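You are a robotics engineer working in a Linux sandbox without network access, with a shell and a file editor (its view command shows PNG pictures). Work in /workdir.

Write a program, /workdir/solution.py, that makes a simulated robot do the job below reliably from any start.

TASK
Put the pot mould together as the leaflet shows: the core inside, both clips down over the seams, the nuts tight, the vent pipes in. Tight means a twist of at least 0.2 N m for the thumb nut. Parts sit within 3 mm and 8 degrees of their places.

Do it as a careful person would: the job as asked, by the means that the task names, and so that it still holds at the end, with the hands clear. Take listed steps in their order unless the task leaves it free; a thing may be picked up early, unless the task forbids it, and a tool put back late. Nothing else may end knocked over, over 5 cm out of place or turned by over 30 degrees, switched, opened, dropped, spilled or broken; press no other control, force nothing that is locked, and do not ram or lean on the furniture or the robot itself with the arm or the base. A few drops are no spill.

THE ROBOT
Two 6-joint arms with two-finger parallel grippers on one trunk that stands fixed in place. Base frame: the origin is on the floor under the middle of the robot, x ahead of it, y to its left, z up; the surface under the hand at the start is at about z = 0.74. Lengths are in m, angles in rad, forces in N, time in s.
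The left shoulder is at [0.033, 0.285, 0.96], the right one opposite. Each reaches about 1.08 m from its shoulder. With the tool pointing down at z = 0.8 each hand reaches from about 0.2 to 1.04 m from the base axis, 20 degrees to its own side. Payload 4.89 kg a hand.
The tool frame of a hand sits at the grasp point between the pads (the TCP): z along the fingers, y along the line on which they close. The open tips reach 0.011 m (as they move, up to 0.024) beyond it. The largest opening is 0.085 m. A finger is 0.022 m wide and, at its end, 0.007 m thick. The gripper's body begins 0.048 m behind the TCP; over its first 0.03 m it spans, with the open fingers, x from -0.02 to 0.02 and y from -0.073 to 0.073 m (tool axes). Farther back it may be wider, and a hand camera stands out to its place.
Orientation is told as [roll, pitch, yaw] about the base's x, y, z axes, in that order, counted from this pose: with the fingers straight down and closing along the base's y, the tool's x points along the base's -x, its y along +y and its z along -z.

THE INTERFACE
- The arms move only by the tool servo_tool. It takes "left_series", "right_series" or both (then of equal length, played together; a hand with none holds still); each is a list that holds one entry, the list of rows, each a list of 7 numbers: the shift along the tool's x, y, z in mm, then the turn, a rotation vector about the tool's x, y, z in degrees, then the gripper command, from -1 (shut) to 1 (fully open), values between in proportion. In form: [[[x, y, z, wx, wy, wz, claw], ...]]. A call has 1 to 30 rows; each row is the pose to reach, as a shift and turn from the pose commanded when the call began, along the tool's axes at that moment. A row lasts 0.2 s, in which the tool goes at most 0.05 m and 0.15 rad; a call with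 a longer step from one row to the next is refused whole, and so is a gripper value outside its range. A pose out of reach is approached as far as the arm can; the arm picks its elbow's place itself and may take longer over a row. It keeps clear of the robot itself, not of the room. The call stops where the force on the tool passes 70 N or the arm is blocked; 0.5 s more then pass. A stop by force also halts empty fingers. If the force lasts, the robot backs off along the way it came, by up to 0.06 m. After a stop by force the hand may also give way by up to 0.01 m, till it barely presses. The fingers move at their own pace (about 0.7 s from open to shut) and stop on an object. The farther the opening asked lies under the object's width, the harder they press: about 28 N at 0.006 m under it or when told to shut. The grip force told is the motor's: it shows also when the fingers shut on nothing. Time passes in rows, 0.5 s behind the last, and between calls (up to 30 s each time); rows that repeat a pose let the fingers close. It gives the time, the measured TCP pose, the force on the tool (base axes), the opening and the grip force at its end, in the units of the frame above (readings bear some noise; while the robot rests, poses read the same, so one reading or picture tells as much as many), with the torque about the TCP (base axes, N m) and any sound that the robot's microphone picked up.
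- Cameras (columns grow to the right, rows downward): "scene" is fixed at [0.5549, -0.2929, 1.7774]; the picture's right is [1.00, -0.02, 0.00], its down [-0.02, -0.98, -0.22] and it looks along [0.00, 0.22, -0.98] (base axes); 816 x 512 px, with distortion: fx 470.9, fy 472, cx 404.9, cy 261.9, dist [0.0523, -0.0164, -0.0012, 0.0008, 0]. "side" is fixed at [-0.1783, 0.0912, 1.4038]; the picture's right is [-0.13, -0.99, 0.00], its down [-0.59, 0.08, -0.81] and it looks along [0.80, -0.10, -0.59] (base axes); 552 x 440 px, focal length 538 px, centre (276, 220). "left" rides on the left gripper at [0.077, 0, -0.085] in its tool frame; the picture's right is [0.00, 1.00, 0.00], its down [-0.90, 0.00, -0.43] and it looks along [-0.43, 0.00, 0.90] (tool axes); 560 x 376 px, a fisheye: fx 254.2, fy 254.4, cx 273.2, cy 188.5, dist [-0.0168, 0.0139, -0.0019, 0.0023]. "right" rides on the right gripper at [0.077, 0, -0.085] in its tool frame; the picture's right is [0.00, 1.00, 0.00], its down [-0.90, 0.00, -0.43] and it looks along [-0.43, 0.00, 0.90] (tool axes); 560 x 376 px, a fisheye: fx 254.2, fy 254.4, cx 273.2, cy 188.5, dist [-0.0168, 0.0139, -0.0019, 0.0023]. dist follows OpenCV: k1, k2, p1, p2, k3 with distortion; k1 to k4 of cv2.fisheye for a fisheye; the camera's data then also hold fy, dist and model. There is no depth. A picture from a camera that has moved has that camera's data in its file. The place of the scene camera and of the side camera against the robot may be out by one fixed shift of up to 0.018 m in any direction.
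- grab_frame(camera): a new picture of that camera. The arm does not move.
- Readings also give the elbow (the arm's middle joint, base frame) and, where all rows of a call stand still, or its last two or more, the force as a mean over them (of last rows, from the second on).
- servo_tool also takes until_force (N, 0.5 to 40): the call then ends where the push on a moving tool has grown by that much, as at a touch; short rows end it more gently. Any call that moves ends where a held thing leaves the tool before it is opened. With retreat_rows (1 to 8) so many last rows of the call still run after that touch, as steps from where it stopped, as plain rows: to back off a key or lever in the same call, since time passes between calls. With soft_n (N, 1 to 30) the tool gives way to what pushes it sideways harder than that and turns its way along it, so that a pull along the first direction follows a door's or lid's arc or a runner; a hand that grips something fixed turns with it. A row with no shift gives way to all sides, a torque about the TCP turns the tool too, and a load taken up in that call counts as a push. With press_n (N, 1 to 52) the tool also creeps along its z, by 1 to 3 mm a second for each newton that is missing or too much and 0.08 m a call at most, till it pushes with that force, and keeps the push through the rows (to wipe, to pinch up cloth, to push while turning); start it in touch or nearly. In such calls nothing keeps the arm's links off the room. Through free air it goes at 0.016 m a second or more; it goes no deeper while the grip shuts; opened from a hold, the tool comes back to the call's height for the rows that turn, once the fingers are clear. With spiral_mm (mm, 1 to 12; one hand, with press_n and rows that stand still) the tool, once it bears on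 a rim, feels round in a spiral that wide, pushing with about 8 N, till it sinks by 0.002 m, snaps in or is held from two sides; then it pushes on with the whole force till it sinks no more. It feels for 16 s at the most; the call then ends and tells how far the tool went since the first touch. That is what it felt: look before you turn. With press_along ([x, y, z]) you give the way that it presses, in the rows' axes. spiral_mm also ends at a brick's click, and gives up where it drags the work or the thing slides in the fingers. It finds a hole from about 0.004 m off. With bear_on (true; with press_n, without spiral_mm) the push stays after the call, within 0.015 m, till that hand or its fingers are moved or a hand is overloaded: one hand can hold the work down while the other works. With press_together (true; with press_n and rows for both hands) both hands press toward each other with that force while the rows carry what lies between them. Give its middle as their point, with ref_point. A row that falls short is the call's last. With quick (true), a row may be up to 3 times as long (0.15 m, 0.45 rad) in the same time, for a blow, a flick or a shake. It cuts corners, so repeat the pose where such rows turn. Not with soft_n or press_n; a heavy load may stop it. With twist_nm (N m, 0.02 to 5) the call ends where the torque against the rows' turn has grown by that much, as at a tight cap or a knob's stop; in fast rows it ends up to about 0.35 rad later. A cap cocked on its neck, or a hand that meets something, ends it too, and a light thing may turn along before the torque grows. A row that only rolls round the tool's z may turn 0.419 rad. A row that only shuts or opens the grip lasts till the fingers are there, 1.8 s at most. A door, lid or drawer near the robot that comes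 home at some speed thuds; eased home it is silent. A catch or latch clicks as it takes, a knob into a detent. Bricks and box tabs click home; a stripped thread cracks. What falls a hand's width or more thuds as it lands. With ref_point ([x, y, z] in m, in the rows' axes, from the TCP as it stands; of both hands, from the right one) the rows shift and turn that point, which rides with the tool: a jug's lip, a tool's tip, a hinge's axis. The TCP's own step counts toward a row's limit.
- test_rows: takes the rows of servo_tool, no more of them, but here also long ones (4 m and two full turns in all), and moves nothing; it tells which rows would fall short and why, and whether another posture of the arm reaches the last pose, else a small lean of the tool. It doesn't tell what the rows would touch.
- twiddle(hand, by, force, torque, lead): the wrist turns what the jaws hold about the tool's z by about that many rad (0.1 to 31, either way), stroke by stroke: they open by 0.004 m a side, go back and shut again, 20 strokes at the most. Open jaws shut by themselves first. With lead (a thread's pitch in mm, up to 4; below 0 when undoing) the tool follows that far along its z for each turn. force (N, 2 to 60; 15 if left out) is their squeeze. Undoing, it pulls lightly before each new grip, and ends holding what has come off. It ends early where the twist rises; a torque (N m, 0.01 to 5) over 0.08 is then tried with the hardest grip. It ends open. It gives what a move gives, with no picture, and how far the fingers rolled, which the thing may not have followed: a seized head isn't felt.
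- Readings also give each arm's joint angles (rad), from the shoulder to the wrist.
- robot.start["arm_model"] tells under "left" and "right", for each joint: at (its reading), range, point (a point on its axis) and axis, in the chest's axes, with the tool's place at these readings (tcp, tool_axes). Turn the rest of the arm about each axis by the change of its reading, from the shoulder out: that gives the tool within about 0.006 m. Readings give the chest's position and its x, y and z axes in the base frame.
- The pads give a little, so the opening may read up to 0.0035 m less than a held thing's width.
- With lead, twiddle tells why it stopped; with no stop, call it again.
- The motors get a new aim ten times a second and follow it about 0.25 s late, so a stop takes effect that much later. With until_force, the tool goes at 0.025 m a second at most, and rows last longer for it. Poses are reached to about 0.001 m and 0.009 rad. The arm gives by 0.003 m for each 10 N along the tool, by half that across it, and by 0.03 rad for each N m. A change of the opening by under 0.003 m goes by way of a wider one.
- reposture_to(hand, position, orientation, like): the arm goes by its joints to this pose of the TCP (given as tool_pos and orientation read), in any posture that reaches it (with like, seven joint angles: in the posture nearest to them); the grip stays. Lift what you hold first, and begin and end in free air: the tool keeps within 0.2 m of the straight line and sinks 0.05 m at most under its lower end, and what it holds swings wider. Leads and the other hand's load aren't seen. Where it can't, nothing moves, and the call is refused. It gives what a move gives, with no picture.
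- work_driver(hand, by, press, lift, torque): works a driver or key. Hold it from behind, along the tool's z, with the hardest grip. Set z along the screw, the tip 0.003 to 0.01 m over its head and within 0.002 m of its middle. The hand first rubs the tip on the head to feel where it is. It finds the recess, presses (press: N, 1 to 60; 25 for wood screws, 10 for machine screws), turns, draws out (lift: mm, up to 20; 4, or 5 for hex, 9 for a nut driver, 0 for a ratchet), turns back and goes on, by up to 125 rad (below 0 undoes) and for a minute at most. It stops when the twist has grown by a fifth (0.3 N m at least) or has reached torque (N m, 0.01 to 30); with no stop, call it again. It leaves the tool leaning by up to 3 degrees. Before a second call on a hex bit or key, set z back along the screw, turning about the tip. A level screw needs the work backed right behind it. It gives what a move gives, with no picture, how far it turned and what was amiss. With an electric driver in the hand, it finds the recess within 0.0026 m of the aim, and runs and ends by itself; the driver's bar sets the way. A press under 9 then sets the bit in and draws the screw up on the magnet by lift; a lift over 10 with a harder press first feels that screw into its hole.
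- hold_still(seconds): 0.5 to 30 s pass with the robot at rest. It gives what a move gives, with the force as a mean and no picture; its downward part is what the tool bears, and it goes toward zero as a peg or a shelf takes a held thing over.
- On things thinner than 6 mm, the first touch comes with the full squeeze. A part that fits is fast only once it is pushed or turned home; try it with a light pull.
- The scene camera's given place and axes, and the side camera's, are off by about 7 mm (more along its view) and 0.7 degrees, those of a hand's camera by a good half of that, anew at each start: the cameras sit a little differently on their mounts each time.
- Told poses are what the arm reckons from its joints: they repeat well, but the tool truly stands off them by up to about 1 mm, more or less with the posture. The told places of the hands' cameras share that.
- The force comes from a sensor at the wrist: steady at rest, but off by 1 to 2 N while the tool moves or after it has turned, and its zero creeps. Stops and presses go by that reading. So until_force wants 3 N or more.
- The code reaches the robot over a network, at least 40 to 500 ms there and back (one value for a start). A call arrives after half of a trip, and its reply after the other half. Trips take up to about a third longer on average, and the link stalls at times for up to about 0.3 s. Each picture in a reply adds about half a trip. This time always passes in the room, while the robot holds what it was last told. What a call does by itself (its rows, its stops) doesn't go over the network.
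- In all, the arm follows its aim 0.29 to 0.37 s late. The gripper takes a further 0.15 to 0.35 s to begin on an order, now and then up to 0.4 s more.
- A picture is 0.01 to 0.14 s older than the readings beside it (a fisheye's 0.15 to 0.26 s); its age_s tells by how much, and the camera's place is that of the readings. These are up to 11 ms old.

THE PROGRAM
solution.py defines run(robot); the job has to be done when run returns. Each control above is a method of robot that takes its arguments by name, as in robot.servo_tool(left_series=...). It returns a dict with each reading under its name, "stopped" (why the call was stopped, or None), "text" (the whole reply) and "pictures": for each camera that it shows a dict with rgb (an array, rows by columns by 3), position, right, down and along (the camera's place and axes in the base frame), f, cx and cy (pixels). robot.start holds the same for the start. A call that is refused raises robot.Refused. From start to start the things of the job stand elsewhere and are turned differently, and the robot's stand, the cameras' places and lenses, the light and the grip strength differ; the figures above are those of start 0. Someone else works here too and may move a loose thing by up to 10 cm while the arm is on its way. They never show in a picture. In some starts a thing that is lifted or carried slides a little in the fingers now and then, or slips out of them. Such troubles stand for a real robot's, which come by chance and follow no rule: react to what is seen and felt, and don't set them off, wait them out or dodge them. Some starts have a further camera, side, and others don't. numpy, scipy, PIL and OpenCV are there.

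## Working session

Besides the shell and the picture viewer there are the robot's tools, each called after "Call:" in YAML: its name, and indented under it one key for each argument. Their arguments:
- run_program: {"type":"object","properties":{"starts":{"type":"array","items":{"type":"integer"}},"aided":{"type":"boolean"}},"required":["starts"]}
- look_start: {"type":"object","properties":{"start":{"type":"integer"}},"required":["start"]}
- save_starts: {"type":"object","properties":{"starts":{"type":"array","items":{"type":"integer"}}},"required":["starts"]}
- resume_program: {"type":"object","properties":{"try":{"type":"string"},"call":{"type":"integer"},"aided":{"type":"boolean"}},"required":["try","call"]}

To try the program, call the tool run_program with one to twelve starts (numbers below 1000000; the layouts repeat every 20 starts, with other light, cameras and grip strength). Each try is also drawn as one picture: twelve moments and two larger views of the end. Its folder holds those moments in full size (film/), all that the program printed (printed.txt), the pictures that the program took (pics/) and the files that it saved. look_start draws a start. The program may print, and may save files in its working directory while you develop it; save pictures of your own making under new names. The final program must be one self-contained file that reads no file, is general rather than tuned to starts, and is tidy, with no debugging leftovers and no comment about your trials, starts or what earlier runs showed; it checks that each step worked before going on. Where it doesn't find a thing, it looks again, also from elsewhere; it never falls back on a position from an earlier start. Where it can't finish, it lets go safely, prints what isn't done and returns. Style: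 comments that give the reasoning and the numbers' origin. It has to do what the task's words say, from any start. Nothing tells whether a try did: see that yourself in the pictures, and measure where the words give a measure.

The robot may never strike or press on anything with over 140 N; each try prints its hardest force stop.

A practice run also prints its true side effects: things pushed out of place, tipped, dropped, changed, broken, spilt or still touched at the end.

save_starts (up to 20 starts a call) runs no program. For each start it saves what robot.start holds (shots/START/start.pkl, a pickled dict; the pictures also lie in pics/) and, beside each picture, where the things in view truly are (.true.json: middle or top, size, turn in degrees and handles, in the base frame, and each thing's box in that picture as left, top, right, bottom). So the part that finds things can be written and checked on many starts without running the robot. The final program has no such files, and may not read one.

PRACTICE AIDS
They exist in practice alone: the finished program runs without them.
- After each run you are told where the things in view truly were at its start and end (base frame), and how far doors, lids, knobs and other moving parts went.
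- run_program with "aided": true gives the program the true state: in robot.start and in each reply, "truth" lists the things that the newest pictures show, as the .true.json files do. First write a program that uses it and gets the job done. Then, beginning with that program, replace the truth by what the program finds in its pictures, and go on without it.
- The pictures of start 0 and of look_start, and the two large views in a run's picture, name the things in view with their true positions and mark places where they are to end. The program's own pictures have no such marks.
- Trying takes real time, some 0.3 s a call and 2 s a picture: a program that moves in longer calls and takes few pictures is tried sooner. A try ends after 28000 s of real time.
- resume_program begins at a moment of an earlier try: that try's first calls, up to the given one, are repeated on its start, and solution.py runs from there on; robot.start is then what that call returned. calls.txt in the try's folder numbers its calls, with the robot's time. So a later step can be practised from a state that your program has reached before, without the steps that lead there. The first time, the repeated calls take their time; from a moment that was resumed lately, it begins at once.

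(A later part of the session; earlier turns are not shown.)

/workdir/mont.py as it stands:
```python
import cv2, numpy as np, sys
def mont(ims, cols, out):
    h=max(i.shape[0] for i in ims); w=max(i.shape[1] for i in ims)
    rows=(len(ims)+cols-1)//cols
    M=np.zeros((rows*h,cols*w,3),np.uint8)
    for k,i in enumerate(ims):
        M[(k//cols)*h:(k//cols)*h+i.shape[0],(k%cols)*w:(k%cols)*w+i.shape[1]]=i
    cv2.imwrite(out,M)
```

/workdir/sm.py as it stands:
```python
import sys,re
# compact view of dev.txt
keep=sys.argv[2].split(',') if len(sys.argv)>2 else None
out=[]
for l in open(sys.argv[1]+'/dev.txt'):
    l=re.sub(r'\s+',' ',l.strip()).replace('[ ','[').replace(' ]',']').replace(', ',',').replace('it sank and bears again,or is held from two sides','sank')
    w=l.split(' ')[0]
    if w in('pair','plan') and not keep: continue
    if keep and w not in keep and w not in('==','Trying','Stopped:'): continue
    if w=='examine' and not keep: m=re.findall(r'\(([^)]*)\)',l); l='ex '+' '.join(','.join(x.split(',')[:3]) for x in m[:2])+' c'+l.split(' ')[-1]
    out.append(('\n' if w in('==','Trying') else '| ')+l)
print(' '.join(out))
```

Call:
run_program:
  starts: [41,43,44,46,47,49,50,51]
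  aided: true

```text
start 41: the program ran to its end; ended at 192 s after 74 calls; force stops 0; side effects: none; picture: runs/009_start41/film.png
truly, at the start (base frame, m): mould base middle [0.514, -0.017, 0.781], turned -90.0 degrees; mould core middle [0.429, 0.129, 0.759], turned 29.0 degrees; mould half middle [0.429, 0.268, 0.765], turned -21.0 degrees; seam clip middle [0.377, -0.019, 0.76], turned -97.0 degrees; mould half middle [0.644, 0.301, 0.765], turned -105.0 degrees; seam clip middle [0.53, 0.111, 0.76], turned 11.0 degrees; pouring plate middle [0.595, -0.227, 0.755], turned -104.0 degrees; vent pipe middle [0.44, -0.208, 0.778], turned 69.0 degrees; vent pipe middle [0.42, -0.26, 0.778], turned 69.0 degrees; thumb nut middle [0.333, -0.186, 0.747], turned -87.0 degrees; thumb nut middle [0.394, -0.13, 0.747], turned -109.0 degrees; pipe rack middle [0.43, -0.234, 0.75], turned -111.0 degrees; leaflet middle [0.813, -0.061, 0.873], turned -83.0 degrees; teal mailer left inner wall middle [0.457, -0.451, 0.741], turned to 0.0 degrees (shut 90.0, open 0.0); teal mailer left lid wing middle [0.632, -0.54, 0.741], turned to 0.0 degrees (shut 90.0, open 0.0); teal mailer left back ear middle [0.544, -0.53, 0.741], turned to 0.0 degrees (shut 90.0, open 0.0)
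truly, at the end (base frame, m): mould base middle [0.514, -0.017, 0.781], turned -90.0 degrees; mould core middle [0.474, 0.049, 0.773], turned 12.0 degrees; mould half middle [0.429, 0.268, 0.765], turned -21.0 degrees; seam clip middle [0.377, -0.019, 0.76], turned -97.0 degrees; mould half middle [0.644, 0.301, 0.765], turned -105.0 degrees; seam clip middle [0.53, 0.111, 0.76], turned 11.0 degrees; pouring plate middle [0.595, -0.227, 0.755], turned -104.0 degrees; vent pipe middle [0.44, -0.208, 0.778], turned 69.0 degrees; vent pipe middle [0.42, -0.26, 0.778], turned 69.0 degrees; thumb nut middle [0.333, -0.186, 0.747], turned -87.0 degrees; thumb nut middle [0.394, -0.13, 0.747], turned -109.0 degrees; teal mailer front wall middle [0.37, -0.65, 0.741], turned to 0.0 degrees (shut 90.0, open 0.0); teal mailer left front ear middle [0.371, -0.53, 0.741], turned to -0.0 degrees (shut 90.0, open 0.0); teal mailer middle [0.457, -0.65, 0.741], turned -90.0 degrees; teal mailer right front ear middle [0.371, -0.77, 0.741], turned to -0.0 degrees (shut 90.0, open 0.0); teal mailer left outer wall middle [0.457, -0.52, 0.741], turned to 0.0 degrees (shut 90.0, open 0.0)
truly, parts that move: teal mailer left inner wall turns from 90 (shut) to 0 (open) degrees: 0 at the start, 0 to 0 on the way, 0 at the end; teal mailer left lid wing turns from 90 (shut) to 0 (open) degrees: 0 at the start, 0 to 0 on the way, 0 at the end; teal mailer left back ear turns from 90 (shut) to 0 (open) degrees: 0 at the start, 0 to 0 on the way, 0 at the end; teal mailer front wall turns from 90 (shut) to 0 (open) degrees: 0 at the start, 0 to 0 on the way, 0 at the end; teal mailer left front ear turns from 90 (shut) to 0 (open) degrees: -0 at the start, -0 to -0 on the way, -0 at the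 end; teal mailer right front ear turns from 90 (shut) to 0 (open) degrees: -0 at the start, -0 to -0 on the way, -0 at the end; teal mailer left outer wall turns from 90 (shut) to 0 (open) degrees: 0 at the start, 0 to 0 on the way, 0 at the end
Trying again: the part slipped out of the fingers.
Trying again: the left hand did not arrive: it fell short.
Trying again: the core is no longer where it was seen.
Trying again: the left hand did not arrive: it fell short.
Trying again: the left hand did not arrive: it fell short.
Trying again: the left hand did not arrive: it fell short.
Stopped: a core could not be fitted. Not done: core, half, clip, plate, nut, pipe.
The arm could not be parked: the left hand did not arrive: it fell short.

start 43: the program ran to its end; ended at 1003 s after 235 calls; force stops 0; side effects: none; picture: runs/009_start43/film.png
truly, at the start (base frame, m): mould base middle [0.565, -0.113, 0.781], turned 178.0 degrees; mould core middle [0.53, 0.216, 0.759], turned -77.0 degrees; mould half middle [0.395, 0.172, 0.765], turned -29.0 degrees; seam clip middle [0.43, -0.123, 0.76], turned -98.0 degrees; mould half middle [0.401, 0.027, 0.765], turned -178.0 degrees; seam clip middle [0.649, 0.107, 0.76], turned 76.0 degrees; pouring plate middle [0.594, -0.295, 0.755], turned -103.0 degrees; vent pipe middle [0.415, -0.308, 0.778], turned 111.0 degrees; vent pipe middle [0.435, -0.36, 0.778], turned 111.0 degrees; thumb nut middle [0.377, -0.096, 0.747], turned 68.0 degrees; thumb nut middle [0.426, -0.185, 0.747], turned -23.0 degrees; pipe rack middle [0.425, -0.334, 0.75], turned -69.0 degrees; leaflet middle [0.803, -0.047, 0.873], turned -94.0 degrees; teal mailer left inner wall middle [0.457, -0.551, 0.741], turned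 to 0.0 degrees (shut 90.0, open 0.0); teal mailer left wall top middle [0.457, -0.585, 0.741], turned to 0.0 degrees (shut 90.0, open 0.0); teal mailer left outer wall middle [0.457, -0.62, 0.741], turned to 0.0 degrees (shut 90.0, open 0.0)
truly, at the end (base frame, m): mould base middle [0.565, -0.113, 0.781], turned 178.0 degrees; mould core middle [0.565, -0.113, 0.777], turned -80.0 degrees; mould half middle [0.601, -0.114, 0.779], turned -3.0 degrees; seam clip middle [0.563, -0.169, 0.774], turned 178.0 degrees; mould half middle [0.529, -0.111, 0.779], turned 177.0 degrees; seam clip middle [0.568, -0.056, 0.774], turned -3.0 degrees; pouring plate middle [0.565, -0.113, 0.819], turned 177.0 degrees; vent pipe middle [0.559, -0.235, 0.746], turned 177.0 degrees; vent pipe middle [0.566, -0.083, 0.83], turned -168.0 degrees; thumb nut middle [0.625, -0.116, 0.819], turned 38.0 degrees; thumb nut middle [0.505, -0.111, 0.819], turned -58.0 degrees; teal mailer left front ear middle [0.37, -0.63, 0.741], turned to -0.0 degrees (shut 90.0, open 0.0); teal mailer front wall middle [0.369, -0.75, 0.741], turned to 0.0 degrees (shut 90.0, open 0.0); teal mailer left wall top middle [0.457, -0.585, 0.741], turned to 0.0 degrees (shut 90.0, open 0.0); teal mailer left outer wall middle [0.457, -0.62, 0.741], turned to 0.0 degrees (shut 90.0, open 0.0); teal mailer left inner wall middle [0.457, -0.551, 0.741], turned to 0.0 degrees (shut 90.0, open 0.0)
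truly, parts that move: teal mailer left inner wall turns from 90 (shut) to 0 (open) degrees: 0 at the start, 0 to 0 on the way, 0 at the end; teal mailer left wall top turns from 90 (shut) to 0 (open) degrees: 0 at the start, 0 to 0 on the way, 0 at the end; teal mailer left outer wall turns from 90 (shut) to 0 (open) degrees: 0 at the start, 0 to 0 on the way, 0 at the end; teal mailer left back ear turns from 90 (shut) to 0 (open) degrees: 0 at the start, 0 to 0 on the way, 0 at the end; teal mailer left front ear turns from 90 (shut) to 0 (open) degrees: -0 at the start, -0 to -0 on the way, -0 at the end; teal mailer front wall turns from 90 (shut) to 0 (open) degrees: 0 at the start, 0 to 0 on the way, 0 at the end

start 44: the program ran to its end; ended at 953 s after 235 calls; force stops 0; side effects: none; picture: runs/009_start44/film.png
truly, at the start (base frame, m): mould base middle [0.602, 0.004, 0.781], turned -138.0 degrees; mould core middle [0.582, 0.191, 0.759], turned 27.0 degrees; mould half middle [0.381, 0.086, 0.765], turned -36.0 degrees; seam clip middle [0.668, 0.176, 0.76], turned 87.0 degrees; mould half middle [0.494, 0.28, 0.765], turned 94.0 degrees; seam clip middle [0.74, 0.053, 0.76], turned 95.0 degrees; pouring plate middle [0.792, -0.046, 0.755], turned -45.0 degrees; vent pipe middle [0.672, -0.105, 0.778], turned 132.0 degrees; vent pipe middle [0.709, -0.147, 0.778], turned 132.0 degrees; thumb nut middle [0.567, -0.128, 0.747], turned -51.0 degrees; thumb nut middle [0.877, -0.136, 0.747], turned 42.0 degrees; leaflet middle [0.874, 0.194, 0.873], turned -43.0 degrees; pipe rack middle [0.69, -0.126, 0.75], turned -48.0 degrees; teal mailer left inner wall middle [0.889, -0.314, 0.741], turned to 0.0 degrees (shut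 90.0, open 0.0); teal mailer left front ear middle [0.884, -0.431, 0.741], turned to -0.0 degrees (shut 90.0, open 0.0); teal mailer left wall top middle [0.914, -0.338, 0.741], turned to 0.0 degrees (shut 90.0, open 0.0)
truly, at the end (base frame, m): mould base middle [0.602, 0.004, 0.781], turned -138.0 degrees; mould core middle [0.602, 0.004, 0.777], turned 25.0 degrees; mould half middle [0.629, 0.029, 0.779], turned 42.0 degrees; seam clip middle [0.563, 0.047, 0.774], turned 43.0 degrees; mould half middle [0.576, -0.02, 0.779], turned -137.0 degrees; seam clip middle [0.641, -0.038, 0.774], turned -138.0 degrees; pouring plate middle [0.603, 0.004, 0.819], turned 42.0 degrees; vent pipe middle [0.582, 0.027, 0.83], turned 87.0 degrees; vent pipe middle [0.623, -0.018, 0.83], turned 87.0 degrees; thumb nut middle [0.646, 0.044, 0.819], turned -55.0 degrees; thumb nut middle [0.558, -0.036, 0.819], turned 48.0 degrees
truly, parts that move: teal mailer left inner wall turns from 90 (shut) to 0 (open) degrees: 0 at the start, 0 to 0 on the way, 0 at the end; teal mailer left front ear turns from 90 (shut) to 0 (open) degrees: -0 at the start, -0 to -0 on the way, -0 at the end; teal mailer left wall top turns from 90 (shut) to 0 (open) degrees: 0 at the start, 0 to 0 on the way, 0 at the end; teal mailer left back ear turns from 90 (shut) to 0 (open) degrees: 0 at the start, 0 to 0 on the way, 0 at the end; teal mailer left outer wall turns from 90 (shut) to 0 (open) degrees: 0 at the start, 0 to 0 on the way, 0 at the end; teal mailer left lid wing turns from 90 (shut) to 0 (open) degrees: 0 at the start, 0 to 0 on the way, 0 at the end

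start 46: the program ran to its end; ended at 157 s after 58 calls; force stops 0; side effects: none; picture: runs/009_start46/film.png
truly, at the start (base frame, m): mould base middle [0.687, -0.054, 0.781], turned 22.0 degrees; mould core middle [0.856, 0.15, 0.759], turned -94.0 degrees; mould half middle [0.672, 0.195, 0.765], turned 127.0 degrees; seam clip middle [0.578, 0.077, 0.76], turned -179.0 degrees; mould half middle [0.828, 0.265, 0.765], turned -81.0 degrees; seam clip middle [0.537, 0.033, 0.76], turned 80.0 degrees; pouring plate middle [0.826, -0.26, 0.755], turned -75.0 degrees; vent pipe middle [0.629, -0.22, 0.778], turned 94.0 degrees; vent pipe middle [0.633, -0.276, 0.778], turned 94.0 degrees; thumb nut middle [0.851, -0.053, 0.747], turned -33.0 degrees; thumb nut middle [0.543, -0.101, 0.747], turned 5.0 degrees; pipe rack middle [0.631, -0.248, 0.75], turned -86.0 degrees; teal mailer left inner wall middle [0.657, -0.501, 0.741], turned to 0.0 degrees (shut 90.0, open 0.0); teal mailer left wall top middle [0.657, -0.535, 0.741], turned to 0.0 degrees (shut 90.0, open 0.0)
truly, at the end (base frame, m): mould base middle [0.69, -0.061, 0.781], turned 16.0 degrees; mould core middle [0.866, 0.152, 0.759], turned -89.0 degrees; mould half middle [0.672, 0.195, 0.765], turned 127.0 degrees; seam clip middle [0.578, 0.077, 0.76], turned -179.0 degrees; mould half middle [0.828, 0.265, 0.765], turned -81.0 degrees; seam clip middle [0.537, 0.033, 0.76], turned 80.0 degrees; pouring plate middle [0.826, -0.26, 0.755], turned -75.0 degrees; vent pipe middle [0.629, -0.22, 0.778], turned 94.0 degrees; vent pipe middle [0.633, -0.276, 0.778], turned 94.0 degrees; thumb nut middle [0.851, -0.053, 0.747], turned -33.0 degrees; thumb nut middle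 [0.543, -0.101, 0.747], turned 5.0 degrees; teal mailer left front ear middle [0.57, -0.58, 0.741], turned to -0.0 degrees (shut 90.0, open 0.0); teal mailer front wall middle [0.569, -0.7, 0.741], turned to 0.0 degrees (shut 90.0, open 0.0)
truly, parts that move: teal mailer left inner wall turns from 90 (shut) to 0 (open) degrees: 0 at the start, 0 to 0 on the way, 0 at the end; teal mailer left wall top turns from 90 (shut) to 0 (open) degrees: 0 at the start, 0 to 0 on the way, 0 at the end; teal mailer left front ear turns from 90 (shut) to 0 (open) degrees: -0 at the start, -0 to -0 on the way, -0 at the end; teal mailer front wall turns from 90 (shut) to 0 (open) degrees: 0 at the start, 0 to 0 on the way, 0 at the end
Trying again: the core does not go into its place.
Stopped: the left hand did not arrive: it fell short. Not done: core, half, clip, plate, nut, pipe.

start 47: the program ran to its end; ended at 850 s after 247 calls; force stops 0; side effects: none; picture: runs/009_start47/film.png
truly, at the start (base frame, m): mould base middle [0.362, -0.147, 0.781], turned -8.0 degrees; mould core middle [0.492, -0.011, 0.759], turned -17.0 degrees; mould half middle [0.336, 0.122, 0.765], turned -13.0 degrees; seam clip middle [0.525, -0.116, 0.76], turned -10.0 degrees; mould half middle [0.474, 0.124, 0.765], turned -18.0 degrees; seam clip middle [0.573, 0.077, 0.76], turned 36.0 degrees; pouring plate middle [0.587, -0.405, 0.755], turned -4.0 degrees; vent pipe middle [0.451, -0.287, 0.778], turned 64.0 degrees; vent pipe middle [0.427, -0.337, 0.778], turned 64.0 degrees; thumb nut middle [0.334, -0.369, 0.747], turned 153.0 degrees; thumb nut middle [0.561, -0.173, 0.747], turned 143.0 degrees; leaflet middle [0.727, -0.067, 0.873], turned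 -82.0 degrees; teal mailer left lid wing middle [0.532, -0.64, 0.741], turned to 0.0 degrees (shut 90.0, open 0.0); leaflet middle [0.791, -0.75, 0.873], turned -90.0 degrees; pipe rack middle [0.439, -0.312, 0.75], turned -116.0 degrees; teal mailer left back ear middle [0.444, -0.63, 0.741], turned to 0.0 degrees (shut 90.0, open 0.0)
truly, at the end (base frame, m): mould base middle [0.361, -0.147, 0.781], turned -8.0 degrees; mould core middle [0.361, -0.147, 0.777], turned -11.0 degrees; mould half middle [0.326, -0.142, 0.779], turned 172.0 degrees; seam clip middle [0.353, -0.205, 0.774], turned 172.0 degrees; mould half middle [0.397, -0.152, 0.779], turned -8.0 degrees; seam clip middle [0.369, -0.092, 0.774], turned -8.0 degrees; pouring plate middle [0.361, -0.147, 0.819], turned -8.0 degrees; vent pipe middle [0.357, -0.176, 0.83], turned 142.0 degrees; vent pipe middle [0.365, -0.117, 0.83], turned 142.0 degrees; thumb nut middle [0.421, -0.155, 0.819], turned 113.0 degrees; thumb nut middle [0.302, -0.139, 0.819], turned -18.0 degrees; teal mailer left front ear middle [0.27, -0.63, 0.741], turned to -0.0 degrees (shut 90.0, open 0.0); teal mailer left wall top middle [0.357, -0.585, 0.741], turned to 0.0 degrees (shut 90.0, open 0.0); teal mailer left outer wall middle [0.357, -0.62, 0.741], turned to 0.0 degrees (shut 90.0, open 0.0); teal mailer left inner wall middle [0.357, -0.551, 0.741], turned to 0.0 degrees (shut 90.0, open 0.0); teal mailer front wall middle [0.269, -0.75, 0.741], turned to 0.0 degrees (shut 90.0, open 0.0)
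truly, parts that move: teal mailer left lid wing turns from 90 (shut) to 0 (open) degrees: 0 at the start, 0 to 0 on the way, 0 at the end; teal mailer left back ear turns from 90 (shut) to 0 (open) degrees: 0 at the start, 0 to 0 on the way, 0 at the end; teal mailer tuck flap turns from 90 (shut) to 0 (open) degrees: -0 at the start, -0 to -0 on the way, -0 at the end; teal mailer left front ear turns from 90 (shut) to 0 (open) degrees: -0 at the start, -0 to -0 on the way, -0 at the end; teal mailer left wall top turns from 90 (shut) to 0 (open) degrees: 0 at the start, 0 to 0 on the way, 0 at the end; teal mailer left outer wall turns from 90 (shut) to 0 (open) degrees: 0 at the start, 0 to 0 on the way, 0 at the end; teal mailer left inner wall turns from 90 (shut) to 0 (open) degrees: 0 at the start, 0 to 0 on the way, 0 at the end; teal mailer front wall turns from 90 (shut) to 0 (open) degrees: 0 at the start, 0 to 0 on the way, 0 at the end
Trying again: the right hand did not arrive: it fell short.

start 49: the program ran to its end; ended at 932 s after 250 calls; force stops 0; side effects: none; picture: runs/009_start49/film.png
truly, at the start (base frame, m): mould base middle [0.377, 0.006, 0.781], turned 179.0 degrees; mould core middle [0.342, -0.191, 0.759], turned -128.0 degrees; mould half middle [0.337, 0.229, 0.765], turned 4.0 degrees; seam clip middle [0.355, 0.14, 0.76], turned -126.0 degrees; mould half middle [0.495, 0.167, 0.765], turned 52.0 degrees; seam clip middle [0.534, 0.063, 0.76], turned 37.0 degrees; pouring plate middle [0.548, -0.165, 0.755], turned -84.0 degrees; vent pipe middle [0.452, -0.142, 0.778], turned 71.0 degrees; vent pipe middle [0.434, -0.195, 0.778], turned 71.0 degrees; thumb nut middle [0.417, -0.347, 0.747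], turned 104.0 degrees; thumb nut middle [0.474, -0.322, 0.747], turned 81.0 degrees; teal mailer left lid wing middle [0.582, -0.54, 0.741], turned to 0.0 degrees (shut 90.0, open 0.0); teal mailer left back ear middle [0.494, -0.53, 0.741], turned to 0.0 degrees (shut 90.0, open 0.0); leaflet middle [0.754, 0.037, 0.873], turned -94.0 degrees; teal mailer left inner wall middle [0.407, -0.451, 0.741], turned to 0.0 degrees (shut 90.0, open 0.0); teal mailer left wall top middle [0.407, -0.485, 0.741], turned to 0.0 degrees (shut 90.0, open 0.0)
truly, at the end (base frame, m): mould base middle [0.377, 0.006, 0.781], turned 179.0 degrees; mould core middle [0.377, 0.006, 0.777], turned -128.0 degrees; mould half middle [0.341, 0.006, 0.779], turned -180.0 degrees; seam clip middle [0.376, -0.051, 0.774], turned 180.0 degrees; mould half middle [0.412, 0.006, 0.779], turned 0.0 degrees; seam clip middle [0.376, 0.062, 0.774], turned 0.0 degrees; pouring plate middle [0.377, 0.006, 0.819], turned 0.0 degrees; vent pipe middle [0.377, -0.024, 0.83], turned -15.0 degrees; vent pipe middle [0.377, 0.037, 0.83], turned -15.0 degrees; thumb nut middle [0.317, 0.007, 0.819], turned 76.0 degrees; thumb nut middle [0.437, 0.005, 0.819], turned 36.0 degrees; teal mailer front wall middle [0.319, -0.65, 0.741], turned to 0.0 degrees (shut 90.0, open 0.0); teal mailer left front ear middle [0.32, -0.53, 0.741], turned to -0.0 degrees (shut 90.0, open 0.0); teal mailer middle [0.407, -0.65, 0.741], turned -90.0 degrees; teal mailer left outer wall middle [0.407, -0.52, 0.741], turned to 0.0 degrees (shut 90.0, open 0.0); teal mailer left wall top middle [0.407, -0.485, 0.741], turned to 0.0 degrees (shut 90.0, open 0.0)
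truly, parts that move: teal mailer left lid wing turns from 90 (shut) to 0 (open) degrees: 0 at the start, 0 to 0 on the way, 0 at the end; teal mailer left back ear turns from 90 (shut) to 0 (open) degrees: 0 at the start, 0 to 0 on the way, 0 at the end; teal mailer left inner wall turns from 90 (shut) to 0 (open) degrees: 0 at the start, 0 to 0 on the way, 0 at the end; teal mailer left wall top turns from 90 (shut) to 0 (open) degrees: 0 at the start, 0 to 0 on the way, 0 at the end; teal mailer left outer wall turns from 90 (shut) to 0 (open) degrees: 0 at the start, 0 to 0 on the way, 0 at the end; teal mailer front wall turns from 90 (shut) to 0 (open) degrees: 0 at the start, 0 to 0 on the way, 0 at the end; teal mailer left front ear turns from 90 (shut) to 0 (open) degrees: -0 at the start, -0 to -0 on the way, -0 at the end
Trying again: the part slipped out of the fingers.

start 50: the program ran to its end; ended at 865 s after 235 calls; force stops 0; side effects: none; picture: runs/009_start50/film.png
truly, at the start (base frame, m): mould base middle [0.562, 0.018, 0.781], turned -88.0 degrees; mould core middle [0.381, 0.108, 0.759], turned 78.0 degrees; mould half middle [0.389, 0.254, 0.765], turned -9.0 degrees; seam clip middle [0.403, -0.007, 0.76], turned 102.0 degrees; mould half middle [0.55, 0.32, 0.765], turned 150.0 degrees; seam clip middle [0.351, 0.041, 0.76], turned -89.0 degrees; pouring plate middle [0.597, -0.246, 0.755], turned -69.0 degrees; vent pipe middle [0.46, -0.148, 0.778], turned 102.0 degrees; vent pipe middle [0.472, -0.203, 0.778], turned 102.0 degrees; thumb nut middle [0.358, -0.138, 0.747], turned 12.0 degrees; thumb nut middle [0.463, -0.271, 0.747], turned 172.0 degrees; pipe rack middle [0.466, -0.176, 0.75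], turned -78.0 degrees; leaflet middle [0.79, 0.066, 0.873], turned -91.0 degrees; teal mailer left inner wall middle [0.457, -0.401, 0.741], turned to 0.0 degrees (shut 90.0, open 0.0); teal mailer left wall top middle [0.457, -0.435, 0.741], turned to 0.0 degrees (shut 90.0, open 0.0); teal mailer left outer wall middle [0.457, -0.47, 0.741], turned to 0.0 degrees (shut 90.0, open 0.0)
truly, at the end (base frame, m): mould base middle [0.562, 0.018, 0.781], turned -88.0 degrees; mould core middle [0.562, 0.019, 0.777], turned 49.0 degrees; mould half middle [0.563, -0.018, 0.779], turned -89.0 degrees; seam clip middle [0.505, 0.017, 0.774], turned 91.0 degrees; mould half middle [0.561, 0.054, 0.779], turned 92.0 degrees; seam clip middle [0.618, 0.02, 0.774], turned -88.0 degrees; pouring plate middle [0.562, 0.019, 0.819], turned -88.0 degrees; vent pipe middle [0.532, 0.018, 0.83], turned 107.0 degrees; vent pipe middle [0.593, 0.02, 0.83], turned 107.0 degrees; thumb nut middle [0.564, -0.042, 0.819], turned -145.0 degrees; thumb nut middle [0.561, 0.078, 0.819], turned 34.0 degrees; teal mailer front wall middle [0.369, -0.6, 0.741], turned to 0.0 degrees (shut 90.0, open 0.0); teal mailer right front ear middle [0.37, -0.72, 0.741], turned to -0.0 degrees (shut 90.0, open 0.0); teal mailer left front ear middle [0.37, -0.48, 0.741], turned to -0.0 degrees (shut 90.0, open 0.0); teal mailer middle [0.457, -0.6, 0.741], turned -90.0 degrees; teal mailer right outer wall middle [0.457, -0.73, 0.741], turned to -0.0 degrees (shut 90.0, open 0.0)
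truly, parts that move: teal mailer left inner wall turns from 90 (shut) to 0 (open) degrees: 0 at the start, 0 to 0 on the way, 0 at the end; teal mailer left wall top turns from 90 (shut) to 0 (open) degrees: 0 at the start, 0 to 0 on the way, 0 at the end; teal mailer left outer wall turns from 90 (shut) to 0 (open) degrees: 0 at the start, 0 to 0 on the way, 0 at the end; teal mailer left back ear turns from 90 (shut) to 0 (open) degrees: 0 at the start, 0 to 0 on the way, 0 at the end; teal mailer front wall turns from 90 (shut) to 0 (open) degrees: 0 at the start, 0 to 0 on the way, 0 at the end; teal mailer right front ear turns from 90 (shut) to 0 (open) degrees: -0 at the start, -0 to -0 on the way, -0 at the end; teal mailer left front ear turns from 90 (shut) to 0 (open) degrees: -0 at the start, -0 to -0 on the way, -0 at the end; teal mailer right outer wall turns from 90 (shut) to 0 (open) degrees: -0 at the start, -0 to -0 on the way, -0 at the end

start 51: the program ran to its end; ended at 189 s after 73 calls; force stops 0; side effects: none; picture: runs/009_start51/film.png
truly, at the start (base frame, m): mould base middle [0.401, 0.037, 0.781], turned -88.0 degrees; mould core middle [0.435, 0.172, 0.759], turned 6.0 degrees; mould half middle [0.326, 0.327, 0.765], turned -61.0 degrees; seam clip middle [0.558, 0.09, 0.76], turned 45.0 degrees; mould half middle [0.503, 0.295, 0.765], turned 139.0 degrees; seam clip middle [0.328, 0.226, 0.76], turned -109.0 degrees; pouring plate middle [0.574, -0.229, 0.755], turned -61.0 degrees; vent pipe middle [0.302, -0.121, 0.778], turned 59.0 degrees; vent pipe middle [0.273, -0.169, 0.778], turned 59.0 degrees; thumb nut middle [0.267, 0.101, 0.747], turned -140.0 degrees; thumb nut middle [0.24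, 0.028, 0.747], turned 154.0 degrees; leaflet middle [0.7, 0.088, 0.873], turned -94.0 degrees; pipe rack middle [0.287, -0.145, 0.75], turned -121.0 degrees
truly, at the end (base frame, m): mould base middle [0.401, 0.037, 0.781], turned -88.0 degrees; mould core middle [0.349, 0.004, 0.78], turned 151.0 degrees; mould half middle [0.326, 0.327, 0.765], turned -61.0 degrees; seam clip middle [0.558, 0.09, 0.76], turned 45.0 degrees; mould half middle [0.503, 0.295, 0.765], turned 139.0 degrees; seam clip middle [0.328, 0.226, 0.76], turned -109.0 degrees; pouring plate middle [0.574, -0.229, 0.755], turned -61.0 degrees; vent pipe middle [0.302, -0.121, 0.778], turned 59.0 degrees; vent pipe middle [0.273, -0.169, 0.778], turned 59.0 degrees; thumb nut middle [0.267, 0.101, 0.747], turned -140.0 degrees; thumb nut middle [0.24, 0.028, 0.747], turned 154.0 degrees; teal mailer front wall middle [0.269, -0.6, 0.741], turned to 0.0 degrees (shut 90.0, open 0.0); teal mailer middle [0.357, -0.6, 0.741], turned -90.0 degrees; teal mailer right front ear middle [0.27, -0.72, 0.741], turned to -0.0 degrees (shut 90.0, open 0.0); teal mailer left front ear middle [0.27, -0.48, 0.741], turned to -0.0 degrees (shut 90.0, open 0.0); teal mailer right outer wall middle [0.357, -0.73, 0.741], turned to -0.0 degrees (shut 90.0, open 0.0)
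truly, parts that move: teal mailer front wall turns from 90 (shut) to 0 (open) degrees: 0 at the start, 0 to 0 on the way, 0 at the end; teal mailer left front ear turns from 90 (shut) to 0 (open) degrees: -0 at the start, -0 to -0 on the way, -0 at the end; teal mailer right front ear turns from 90 (shut) to 0 (open) degrees: -0 at the start, -0 to -0 on the way, -0 at the end; teal mailer left outer wall turns from 90 (shut) to 0 (open) degrees: 0 at the start, 0 to 0 on the way, 0 at the end; teal mailer right outer wall turns from 90 (shut) to 0 (open) degrees: -0 at the start, -0 to -0 on the way, -0 at the end
Trying again: the part slipped out of the fingers.
Trying again: the left hand did not arrive: it fell short.
Trying again: the left hand did not arrive: it fell short.
Trying again: the left hand did not arrive: it fell short.
Trying again: the left hand did not arrive: it fell short.
Trying again: the left hand did not arrive: it fell short.
Stopped: a core could not be fitted. Not done: core, half, clip, plate, nut, pipe.
```

```bash
cd /workdir && for s in 41 46 51; do echo "#### $s"; python3 sm.py runs/009_start$s | cut -c1-900; done; echo; echo "### 43"; python3 sm.py runs/009_start43 | tail -4 | cut -c1-900
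```

```text
#### 41
| cal right [-2.8 -0.2 -0.1] [-7.1 13.5 -3.2] 0.83 | cal left [-2.2 1. -8.3] [6.2 3.5 -5.2] 0.84 
== core t 64 | ex 13.1,0.86,1.0 7.3,0.59,-1.0 c0.99 | ex 13.1,0.86,1.0 6.6,0.47,-1.0 c1.0 | held [-0.2 -0.5 30.2] 0.71 w 52.8 
Trying again: the part slipped out of the fingers. | LOST at [511.9 -14.3 867.7] 
== core t 96 | ex 9.5,0.67,-1.0 8.7,0.54,1.0 c0.99 
Trying again: the left hand did not arrive: it fell short. 
== core t 113 | ex 9.2,0.57,1.0 8.8,0.62,-1.0 c1.0 | ex 5.3,0.38,-1.0 5.2,0.32,1.0 c1.0 
Trying again: the core is no longer where it was seen. 
== core t 132 | ex 9.5,0.67,-1.0 8.4,0.52,1.0 c0.97 
Trying again: the left hand did not arrive: it fell short. 
== core t 148 | ex 8.9,0.63,-1.0 8.0,0.5,1.0 c0.98 
Trying again: the left hand did not arrive: it fell short. 
== core t 168 | ex 9.8,0.69,-1.0 9.2,0.57,1.0 c0.99 
Trying again: the left hand did not arrive: it fell short. | Stopped: a core could not be fitted. Not done: core,half,clip,plate,nut,pipe. | The arm could not be parked: the left hand did not arrive: it fell short.
#### 46
| cal right [2.4 1. -2.2] [-2.2 8.1 0.5] 0.82 | cal left [-4.4 2.1 -2.6] [-3.3 0.6 1.3] 0.79 
== core t 70 | ex 13.8,0.86,1.0 10.1,0.71,-1.0 c1.0 | ex 13.0,0.85,1.0 5.8,0.41,-1.0 c1.0 | held [0.3 0.5 30.7] 0.75 w 52.8 | in hand [-3.1 -0. 3.5] -11.5 0.13 | base [3.2 -7.7] 0.93 371 | in hand [-3.1 -0. 3.8] -11.5 0.15 | base [-0.2 -0.3] 0.92 375 | in hand [-3.1 -0. 4.4] -11.5 0.15 | base [0.1 0.1] 0.91 378 | in hand [-3.1 -0. 4.4] -11.5 0.15 | base [0.1 0.] 0.9 376 
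Trying again: the core does not go into its place. | Stopped: the left hand did not arrive: it fell short. Not done: core,half,clip,plate,nut,pipe.
#### 51
| cal right [-2.1 1.6 2.] [3.8 2.5 -4.7] 0.84 | cal left [3.8 -5.6 -13.1] [1.2 7.7 -12.] 0.82 
== core t 60 | ex 13.4,0.84,1.0 9.5,0.7,-1.0 c0.99 | ex 12.8,0.81,1.0 7.3,0.52,-1.0 c1.0 | held [1.5 -0.4 29.7] 0.71 w 52.8 
Trying again: the part slipped out of the fingers. | LOST at [402.5 35.1 867.3] 
== core t 92 | ex 11.4,0.85,-0.0 7.3,0.64,-0.0 c1.0 
Trying again: the left hand did not arrive: it fell short. 
== core t 109 | ex 12.5,0.9,-0.0 9.1,0.64,-0.0 c1.0 
Trying again: the left hand did not arrive: it fell short. 
== core t 128 | ex 11.9,0.91,-0.0 8.7,0.64,-0.0 c1.0 
Trying again: the left hand did not arrive: it fell short. 
== core t 146 | ex 10.8,0.82,-0.0 8.3,0.61,-0.0 c1.0 
Trying again: the left hand did not arrive: it fell short. 
== core t 164 | ex 12.1,0.92,-0.0 8.1,0.6,-0.0 c1.0 
Trying again: the left hand did not arrive: it fell short. | Stopped: a core could not be fitted. Not done: core,half,clip,plate,nut,pipe.

### 43
== nut t 338 | ex 11.8,0.88,1.0 9.6,0.58,-1.0 c0.88 | ex 11.6,0.89,1.0 7.7,0.47,-1.0 c0.94 | held [-0.2 -1.2 26.1] 0.86 w 26.7 | in hand [-0.2 0. -0.2] -1.1 0.69 | base [1. 0.1] 0.77 997 | down [-0.2 -0.3 0.2] | twiddle [505.1 -111.1 841.] None ['fingers rolled: 17.977','strokes: 7'] | twiddle [504.9 -111. 838.2] None ['fingers rolled: 15.708','strokes: 6'] | twiddle [505. -110.8 835.9] None ['fingers rolled: 9.582','strokes: 7'] | twiddle [504.7 -111.1 836.] the twist at the wrist rose to the torque asked for ['fingers rolled: 10.385','strokes: 9'] | base [-0.8 -0.5] 0.79 1570 | after [-0.5 -0. -0.1 -0.] 0.96 0.98 
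== nut t 651 | ex 11.0,0.81,1.0 8.2,0.5,-1.0 c0.65 | ex 11.6,0.89,1.0 7.0,0.43,-1.0 c0.97 | held [-0. -1.2 26.3] 0.84 w 26.7 | in hand [0.1 -0. 0.1] 0.6 0.88 | base [-0.3 0.3] 0.73 1326 | down [0.2 0.1 0.5] | twiddle [624.2 -116.3 841.5] None ['fingers rolled: 17.977','strokes: 7'] | twiddle [624.5 -116.2 838.4] None ['fingers rolled: 15.708','strokes: 6'] | twiddle [624.6 -116.5 836.6] the twist at the wrist rose to the torque asked for ['fingers rolled: 7.941','strokes: 8'] | base [-0.5 0.] 0.73 1676 | after [0.2 -0. -0.1 -0.] 0.86 0.97 
== pipe t 905 | ex 11.0,0.92,1.0 c0.73 | ex 11.0,0.92,1.0 c1.0 | held [-0.5 -0.7 56.4] 0.59 w 11.6 | in hand [0.6 -0. 0.1] 0.9 0.65 | base [0.6 0.] 0.76 1512 | in hand [-4.8 0. -2.4] -7.3 0.54 | base [-0.1 -0.1] 0.73 1398 | down [0.6 0.2 9.7] | spiral [-1.8 -3.7 2.1] stopped in row 3 (right hand): sank; the commanded pose is now the measured one | press [-1.6 -3.5 1.9] | base [0. 0.2] 0.68 1615 | after [0.2 -0.3 0. 0.] 0.14 0.49 
== pipe t 954 | ex 11.1,0.93,1.0 c0.7 | ex 10.9,0.91,1.0 c1.0 | held [-0.6 -0.4 56.7] 0.5 w 11.6 | in hand [-0.1 0. -0.2] -0.1 0.9 | base [-0.1 -0.4] 0.74 1768 | in hand [1.1 -0. 0.4] 1.6 0.65 | base [0.1 -0.] 0.68 1524 | down [0.1 0.8 -0.] | press [0.2 0.9 -0.] | base [-0. 0.] 0.75 1606 | after [-0.3 -0.2 -0.2 0.] 0.83 0.99
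```

```bash
cd /workdir && echo "### 49"; python3 sm.py runs/009_start49 | cut -c1-420; echo "### 47"; python3 sm.py runs/009_start47 | grep -B1 -A1 Trying | cut -c1-400
```

```text
### 49
| cal right [0.3 -2.1 1.8] [7. 2.9 -1.6] 0.79 | cal left [0.4 3. -1.7] [2.2 8.9 4.6] 0.81 
== core t 64 | ex 13.6,0.85,1.0 9.6,0.67,-1.0 c0.99 | ex 13.0,0.85,1.0 4.9,0.34,-1.0 c1.0 | held [-0.4 1.4 30.6] 0.76 w 52.4 | in hand [0.1 -0. 0.1] 0.2 0.9 | base [-0.1 1.4] 0.77 381 | in hand [0.1 0. 0.1] 0.2 0.83 | base [0.3 0.5] 0.84 357 | down [-0.1 -0.2 -0.] | press [-0.1 -0.2 -0.] | base [0.3 -0.1] 0.84 465 | after [0.6 -0. 0.4 0.] 0.82 1.0 
== half t 117 | ex 22.7,0.95,1.0 6.6,0.29,1.0 c0.9 | ex 20.9,0.97,1.0 2.4,0.11,1.0 c0.89 | held [58.5 0.2 38.4] 0.75 w 20.1 | in hand [-0. -0. 0.2] -0.1 0.84 | base [-0.1 -1.3] 0.75 453 | down [0.1 -0.2 -0.2] | press [0.1 -0.2 -0.2] | base [-0. -0.1] 0.74 549 | after [0.1 -0.1 -0.3 -0.] 0.94 0.7 
== half t 164 | ex 19.0,0.87,1.0 8.3,0.33,1.0 c0.85 | ex 18.1,0.88,1.0 2.5,0.11,1.0 c0.85 | held [58.2 0.5 37.8] 0.72 w 20.1 | in hand [-0.8 0. 2.9] -2.2 0.69 | base [-0.4 -0.6] 0.75 810 | down [-0.4 -0.3 68.8] | spiral [0.7 -0.3 57.6] stopped in row 3 (left hand): sank; the commanded pose is now the measured one | spiral [1.6 -0.3 -0.2] stopped in row 3 (left hand): sank; the commanded pose is now the measured one |
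== clip t 214 | ex 14.1,0.78,1.0 10.9,0.55,1.0 c0.9 | ex 13.7,0.85,1.0 8.5,0.47,1.0 c1.0 | held [0.3 0.3 32.5] 0.79 w 21.6 | in hand [0.1 0. 0.4] 0.6 0.8 | base [-0.1 -0.4] 0.66 758 | down [-0.2 -0.1 -0.5] | press [-0.2 -0.2 -0.6] | base [-0.1 -0.5] 0.6 849 | after [-0.8 -0.3 0.4 -0.] 0.95 0.95 
== clip t 254 | ex 16.1,0.82,1.0 11.9,0.63,1.0 c0.81 | ex 14.9,0.83,1.0 9.9,0.59,1.0 c0.99 | held [0.1 -0. 32.2] 0.7 w 21.6 | in hand [-0.1 -0. -0.2] -0.5 0.77 | base [0.3 0.9] 0.59 1697 | down [0.3 0.1 0.3] | press [0.4 0. 0.1] | base [-0.2 -0.] 0.61 1594 | after [0. 0.5 -0.4 -0.] 0.71 0.64 
== plate t 296 | ex 22.5,0.83,1.0 22.4,0.82,1.0 c0.98 | ex 20.3,0.79,1.0 20.1,0.78,1.0 c0.98 | held [-0.7 1.4 34.3] 0.65 w 36.0 
Trying again: the part slipped out of the fingers. | LOST at [541.6 -160. 854.1] 
== plate t 328 | ex 22.2,0.81,1.0 21.8,0.8,1.0 c0.97 | ex 20.5,0.8,1.0 20.5,0.8,1.0 c0.98 | held [-1.1 1.4 34.2] 0.62 w 36.0 | in hand [-0. 0. 0.1] -0.1 0.76 | base [0.8 1.8] 0.72 862 | down [0.3 0.4 7.9] | spiral [-0.5 0.7 -0.2] stopped in row 3 (right hand): sank; the commanded pose is now the measured one | press [-0.1 0.8 -0.2] | base [-0.6 0.1] 0.67 991 | after [-0.1 -0.3 0.2 -0.] 0.77 0.97 
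== nut t 374 | ex 12.1,0.9,1.0 9.4,0.57,-1.0 c0.94 | ex 10.9,0.83,1.0 6.1,0.45,0.6 c0.92 | held [0.2 1.5 26.5] 0.75 w 26.0 | in hand [-0. 0. -0.2] -0.1 0.62 | base [0.4 0.5] 0.83 1071 | down [-0.2 0.2 0.9] | twiddle [317.2 7.6 844.5] None ['fingers rolled: 17.628','strokes: 7'] | twiddle [316.7 7.3 842.6] None ['fingers rolled: 15.708','strokes: 6'] | twiddle [316.5 7.1 842.1] the twist at the wrist rose to the torqu
== nut t 614 | ex 12.9,0.97,1.0 10.1,0.61,-1.0 c0.98 | ex 10.1,0.78,1.0 7.0,0.52,0.6 c0.91 | held [-0.5 1.6 26.5] 0.82 w 26.4 | in hand [0.1 -0. -0.2] 0.9 0.8 | base [-0.4 -0.6] 0.62 1305 | down [0.5 -0.4 0.3] | twiddle [437.2 6.3 841.7] None ['fingers rolled: 17.802','strokes: 7'] | twiddle [437.1 6.1 839.2] None ['fingers rolled: 15.708','strokes: 6'] | twiddle [437.8 6.3 837.6] the twist at the wrist rose to the t
== pipe t 830 | ex 11.5,0.96,1.0 c0.84 | ex 10.9,0.91,1.0 c0.99 | held [-0.5 1.6 57.] 0.74 w 11.6 | in hand [0.4 -0. 1.3] 0.6 0.66 | base [0.3 0.4] 0.77 1654 | in hand [0.2 -0. 1.3] 0.2 0.5 | base [-0.1 -0.] 0.75 1497 | down [0.6 0.4 8.] | spiral [1.7 -0.5 0.] stopped in row 3 (right hand): sank; the commanded pose is now the measured one | press [1.9 -0.4 0.] | base [-0.4 0.] 0.8 1515 | after [0.6 -0. -0.2 -0.] 0.89
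== pipe t 877 | ex 11.8,0.98,1.0 c0.8 | ex 10.7,0.89,1.0 c0.98 | held [-0.1 2. 57.1] 0.7 w 11.6 | in hand [1.1 0. 0.1] 1.6 0.62 | base [0.6 0.2] 0.77 1622 | in hand [0.1 0. -0.2] 0.2 0.68 | base [-0.1 -0.1] 0.71 1507 | down [0.4 -0. 8.4] | spiral [1.8 -0.7 0.4] stopped in row 3 (right hand): sank; the commanded pose is now the measured one | press [2. -0.5 0.4] | base [0. 0.] 0.73 1795 | after [0.1 0. -0.2 -0.] 0.86 
### 47
== nut t 537 | ex 0.3,0.02,0.6 0.0,0.0,0.0 c0.51 
Trying again: the right hand did not arrive: it fell short. 
== nut t 555 | ex 12.7,0.96,1.0 10.1,0.62,-1.0 c1.0 | ex 12.2,0.94,1.0 7.7,0.58,0.6 c0.94 | held [-0.7 0.9 26.6] 0.78 w 26.9 | in hand [0.1 -0. 0.1] 0.9 0.96 | base [-0.6 -0.1] 0.74 1412 | down [0.9 0.3 0.7] | twiddle [420.6 -155.1 842.2] None ['fingers rolled: 17.802','strokes: 7'] | twiddle [420.5 -155.4 838.7] None ['fingers rolled: 15.708','strokes: 6'] | twiddle [421.6 -154.9 836.9] the twist
```

```bash
cd /workdir && ls runs/009_start46/pics/*.png | xargs -n1 basename | tr '\n' ' '; echo; ls runs/009_start41/pics/*.png | xargs -n1 basename | tr '\n' ' '; tail -30 runs/009_start46/calls.txt | tr '\n' ';'; python3 - <<'EOF'
import glob,cv2
from mont import mont
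fs=sorted(glob.glob('runs/009_start46/pics/*.png'))
ims=[cv2.imread(f) for f in fs[-6:-2]]
for r in (41,51):
    fs=sorted(glob.glob(f'runs/009_start{r}/pics/*.png')); ims.append(cv2.imread([f for f in fs if 'left' in f][-1]))
mont(ims,3,'v/a.png')
EOF
```

```text
000_left.png 000_right.png 000_scene.png 000_side.png 004_scene.png 007_right.png 010_right.png 012_right.png 015_right.png 017_right.png 022_left.png 025_left.png 027_left.png 030_left.png 032_left.png 035_left.png 037_left.png 040_left.png 045_left.png 048_left.png 053_left.png 058_left.png 063_left.png 
000_left.png 000_right.png 000_scene.png 000_side.png 004_scene.png 007_right.png 010_right.png 012_right.png 015_right.png 017_right.png 021_left.png 024_left.png 027_left.png 030_left.png 032_left.png 035_left.png 037_left.png 040_left.png 045_left.png 052_left.png 054_left.png 061_left.png 063_left.png 066_left.png 070_left.png 073_left.png 080_left.png 082_left.png 089_left.png 091_left.png 29 85.8 s servo_tool;30 86.2 s grab_frame;31 89.5 s servo_tool;32 93.4 s servo_tool;33 95.9 s servo_tool;34 96.2 s grab_frame;35 102.1 s servo_tool;36 102.5 s grab_frame;37 105.2 s servo_tool;38 108.1 s servo_tool;39 109.8 s servo_tool;40 110.3 s grab_frame;41 112.8 s servo_tool;42 115.8 s servo_tool;43 117.5 s servo_tool;44 117.9 s grab_frame;45 121.9 s servo_tool;46 124.8 s servo_tool;47 126.6 s servo_tool;48 127.0 s grab_frame;49 129.9 s servo_tool;50 133.0 s servo_tool;51 134.7 s servo_tool;52 140.1 s servo_tool;53 141.6 s servo_tool;54 143.2 s servo_tool;55 145.9 s servo_tool;56 148.0 s servo_tool;57 155.0 s servo_tool;58 156.6 s servo_tool;
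```

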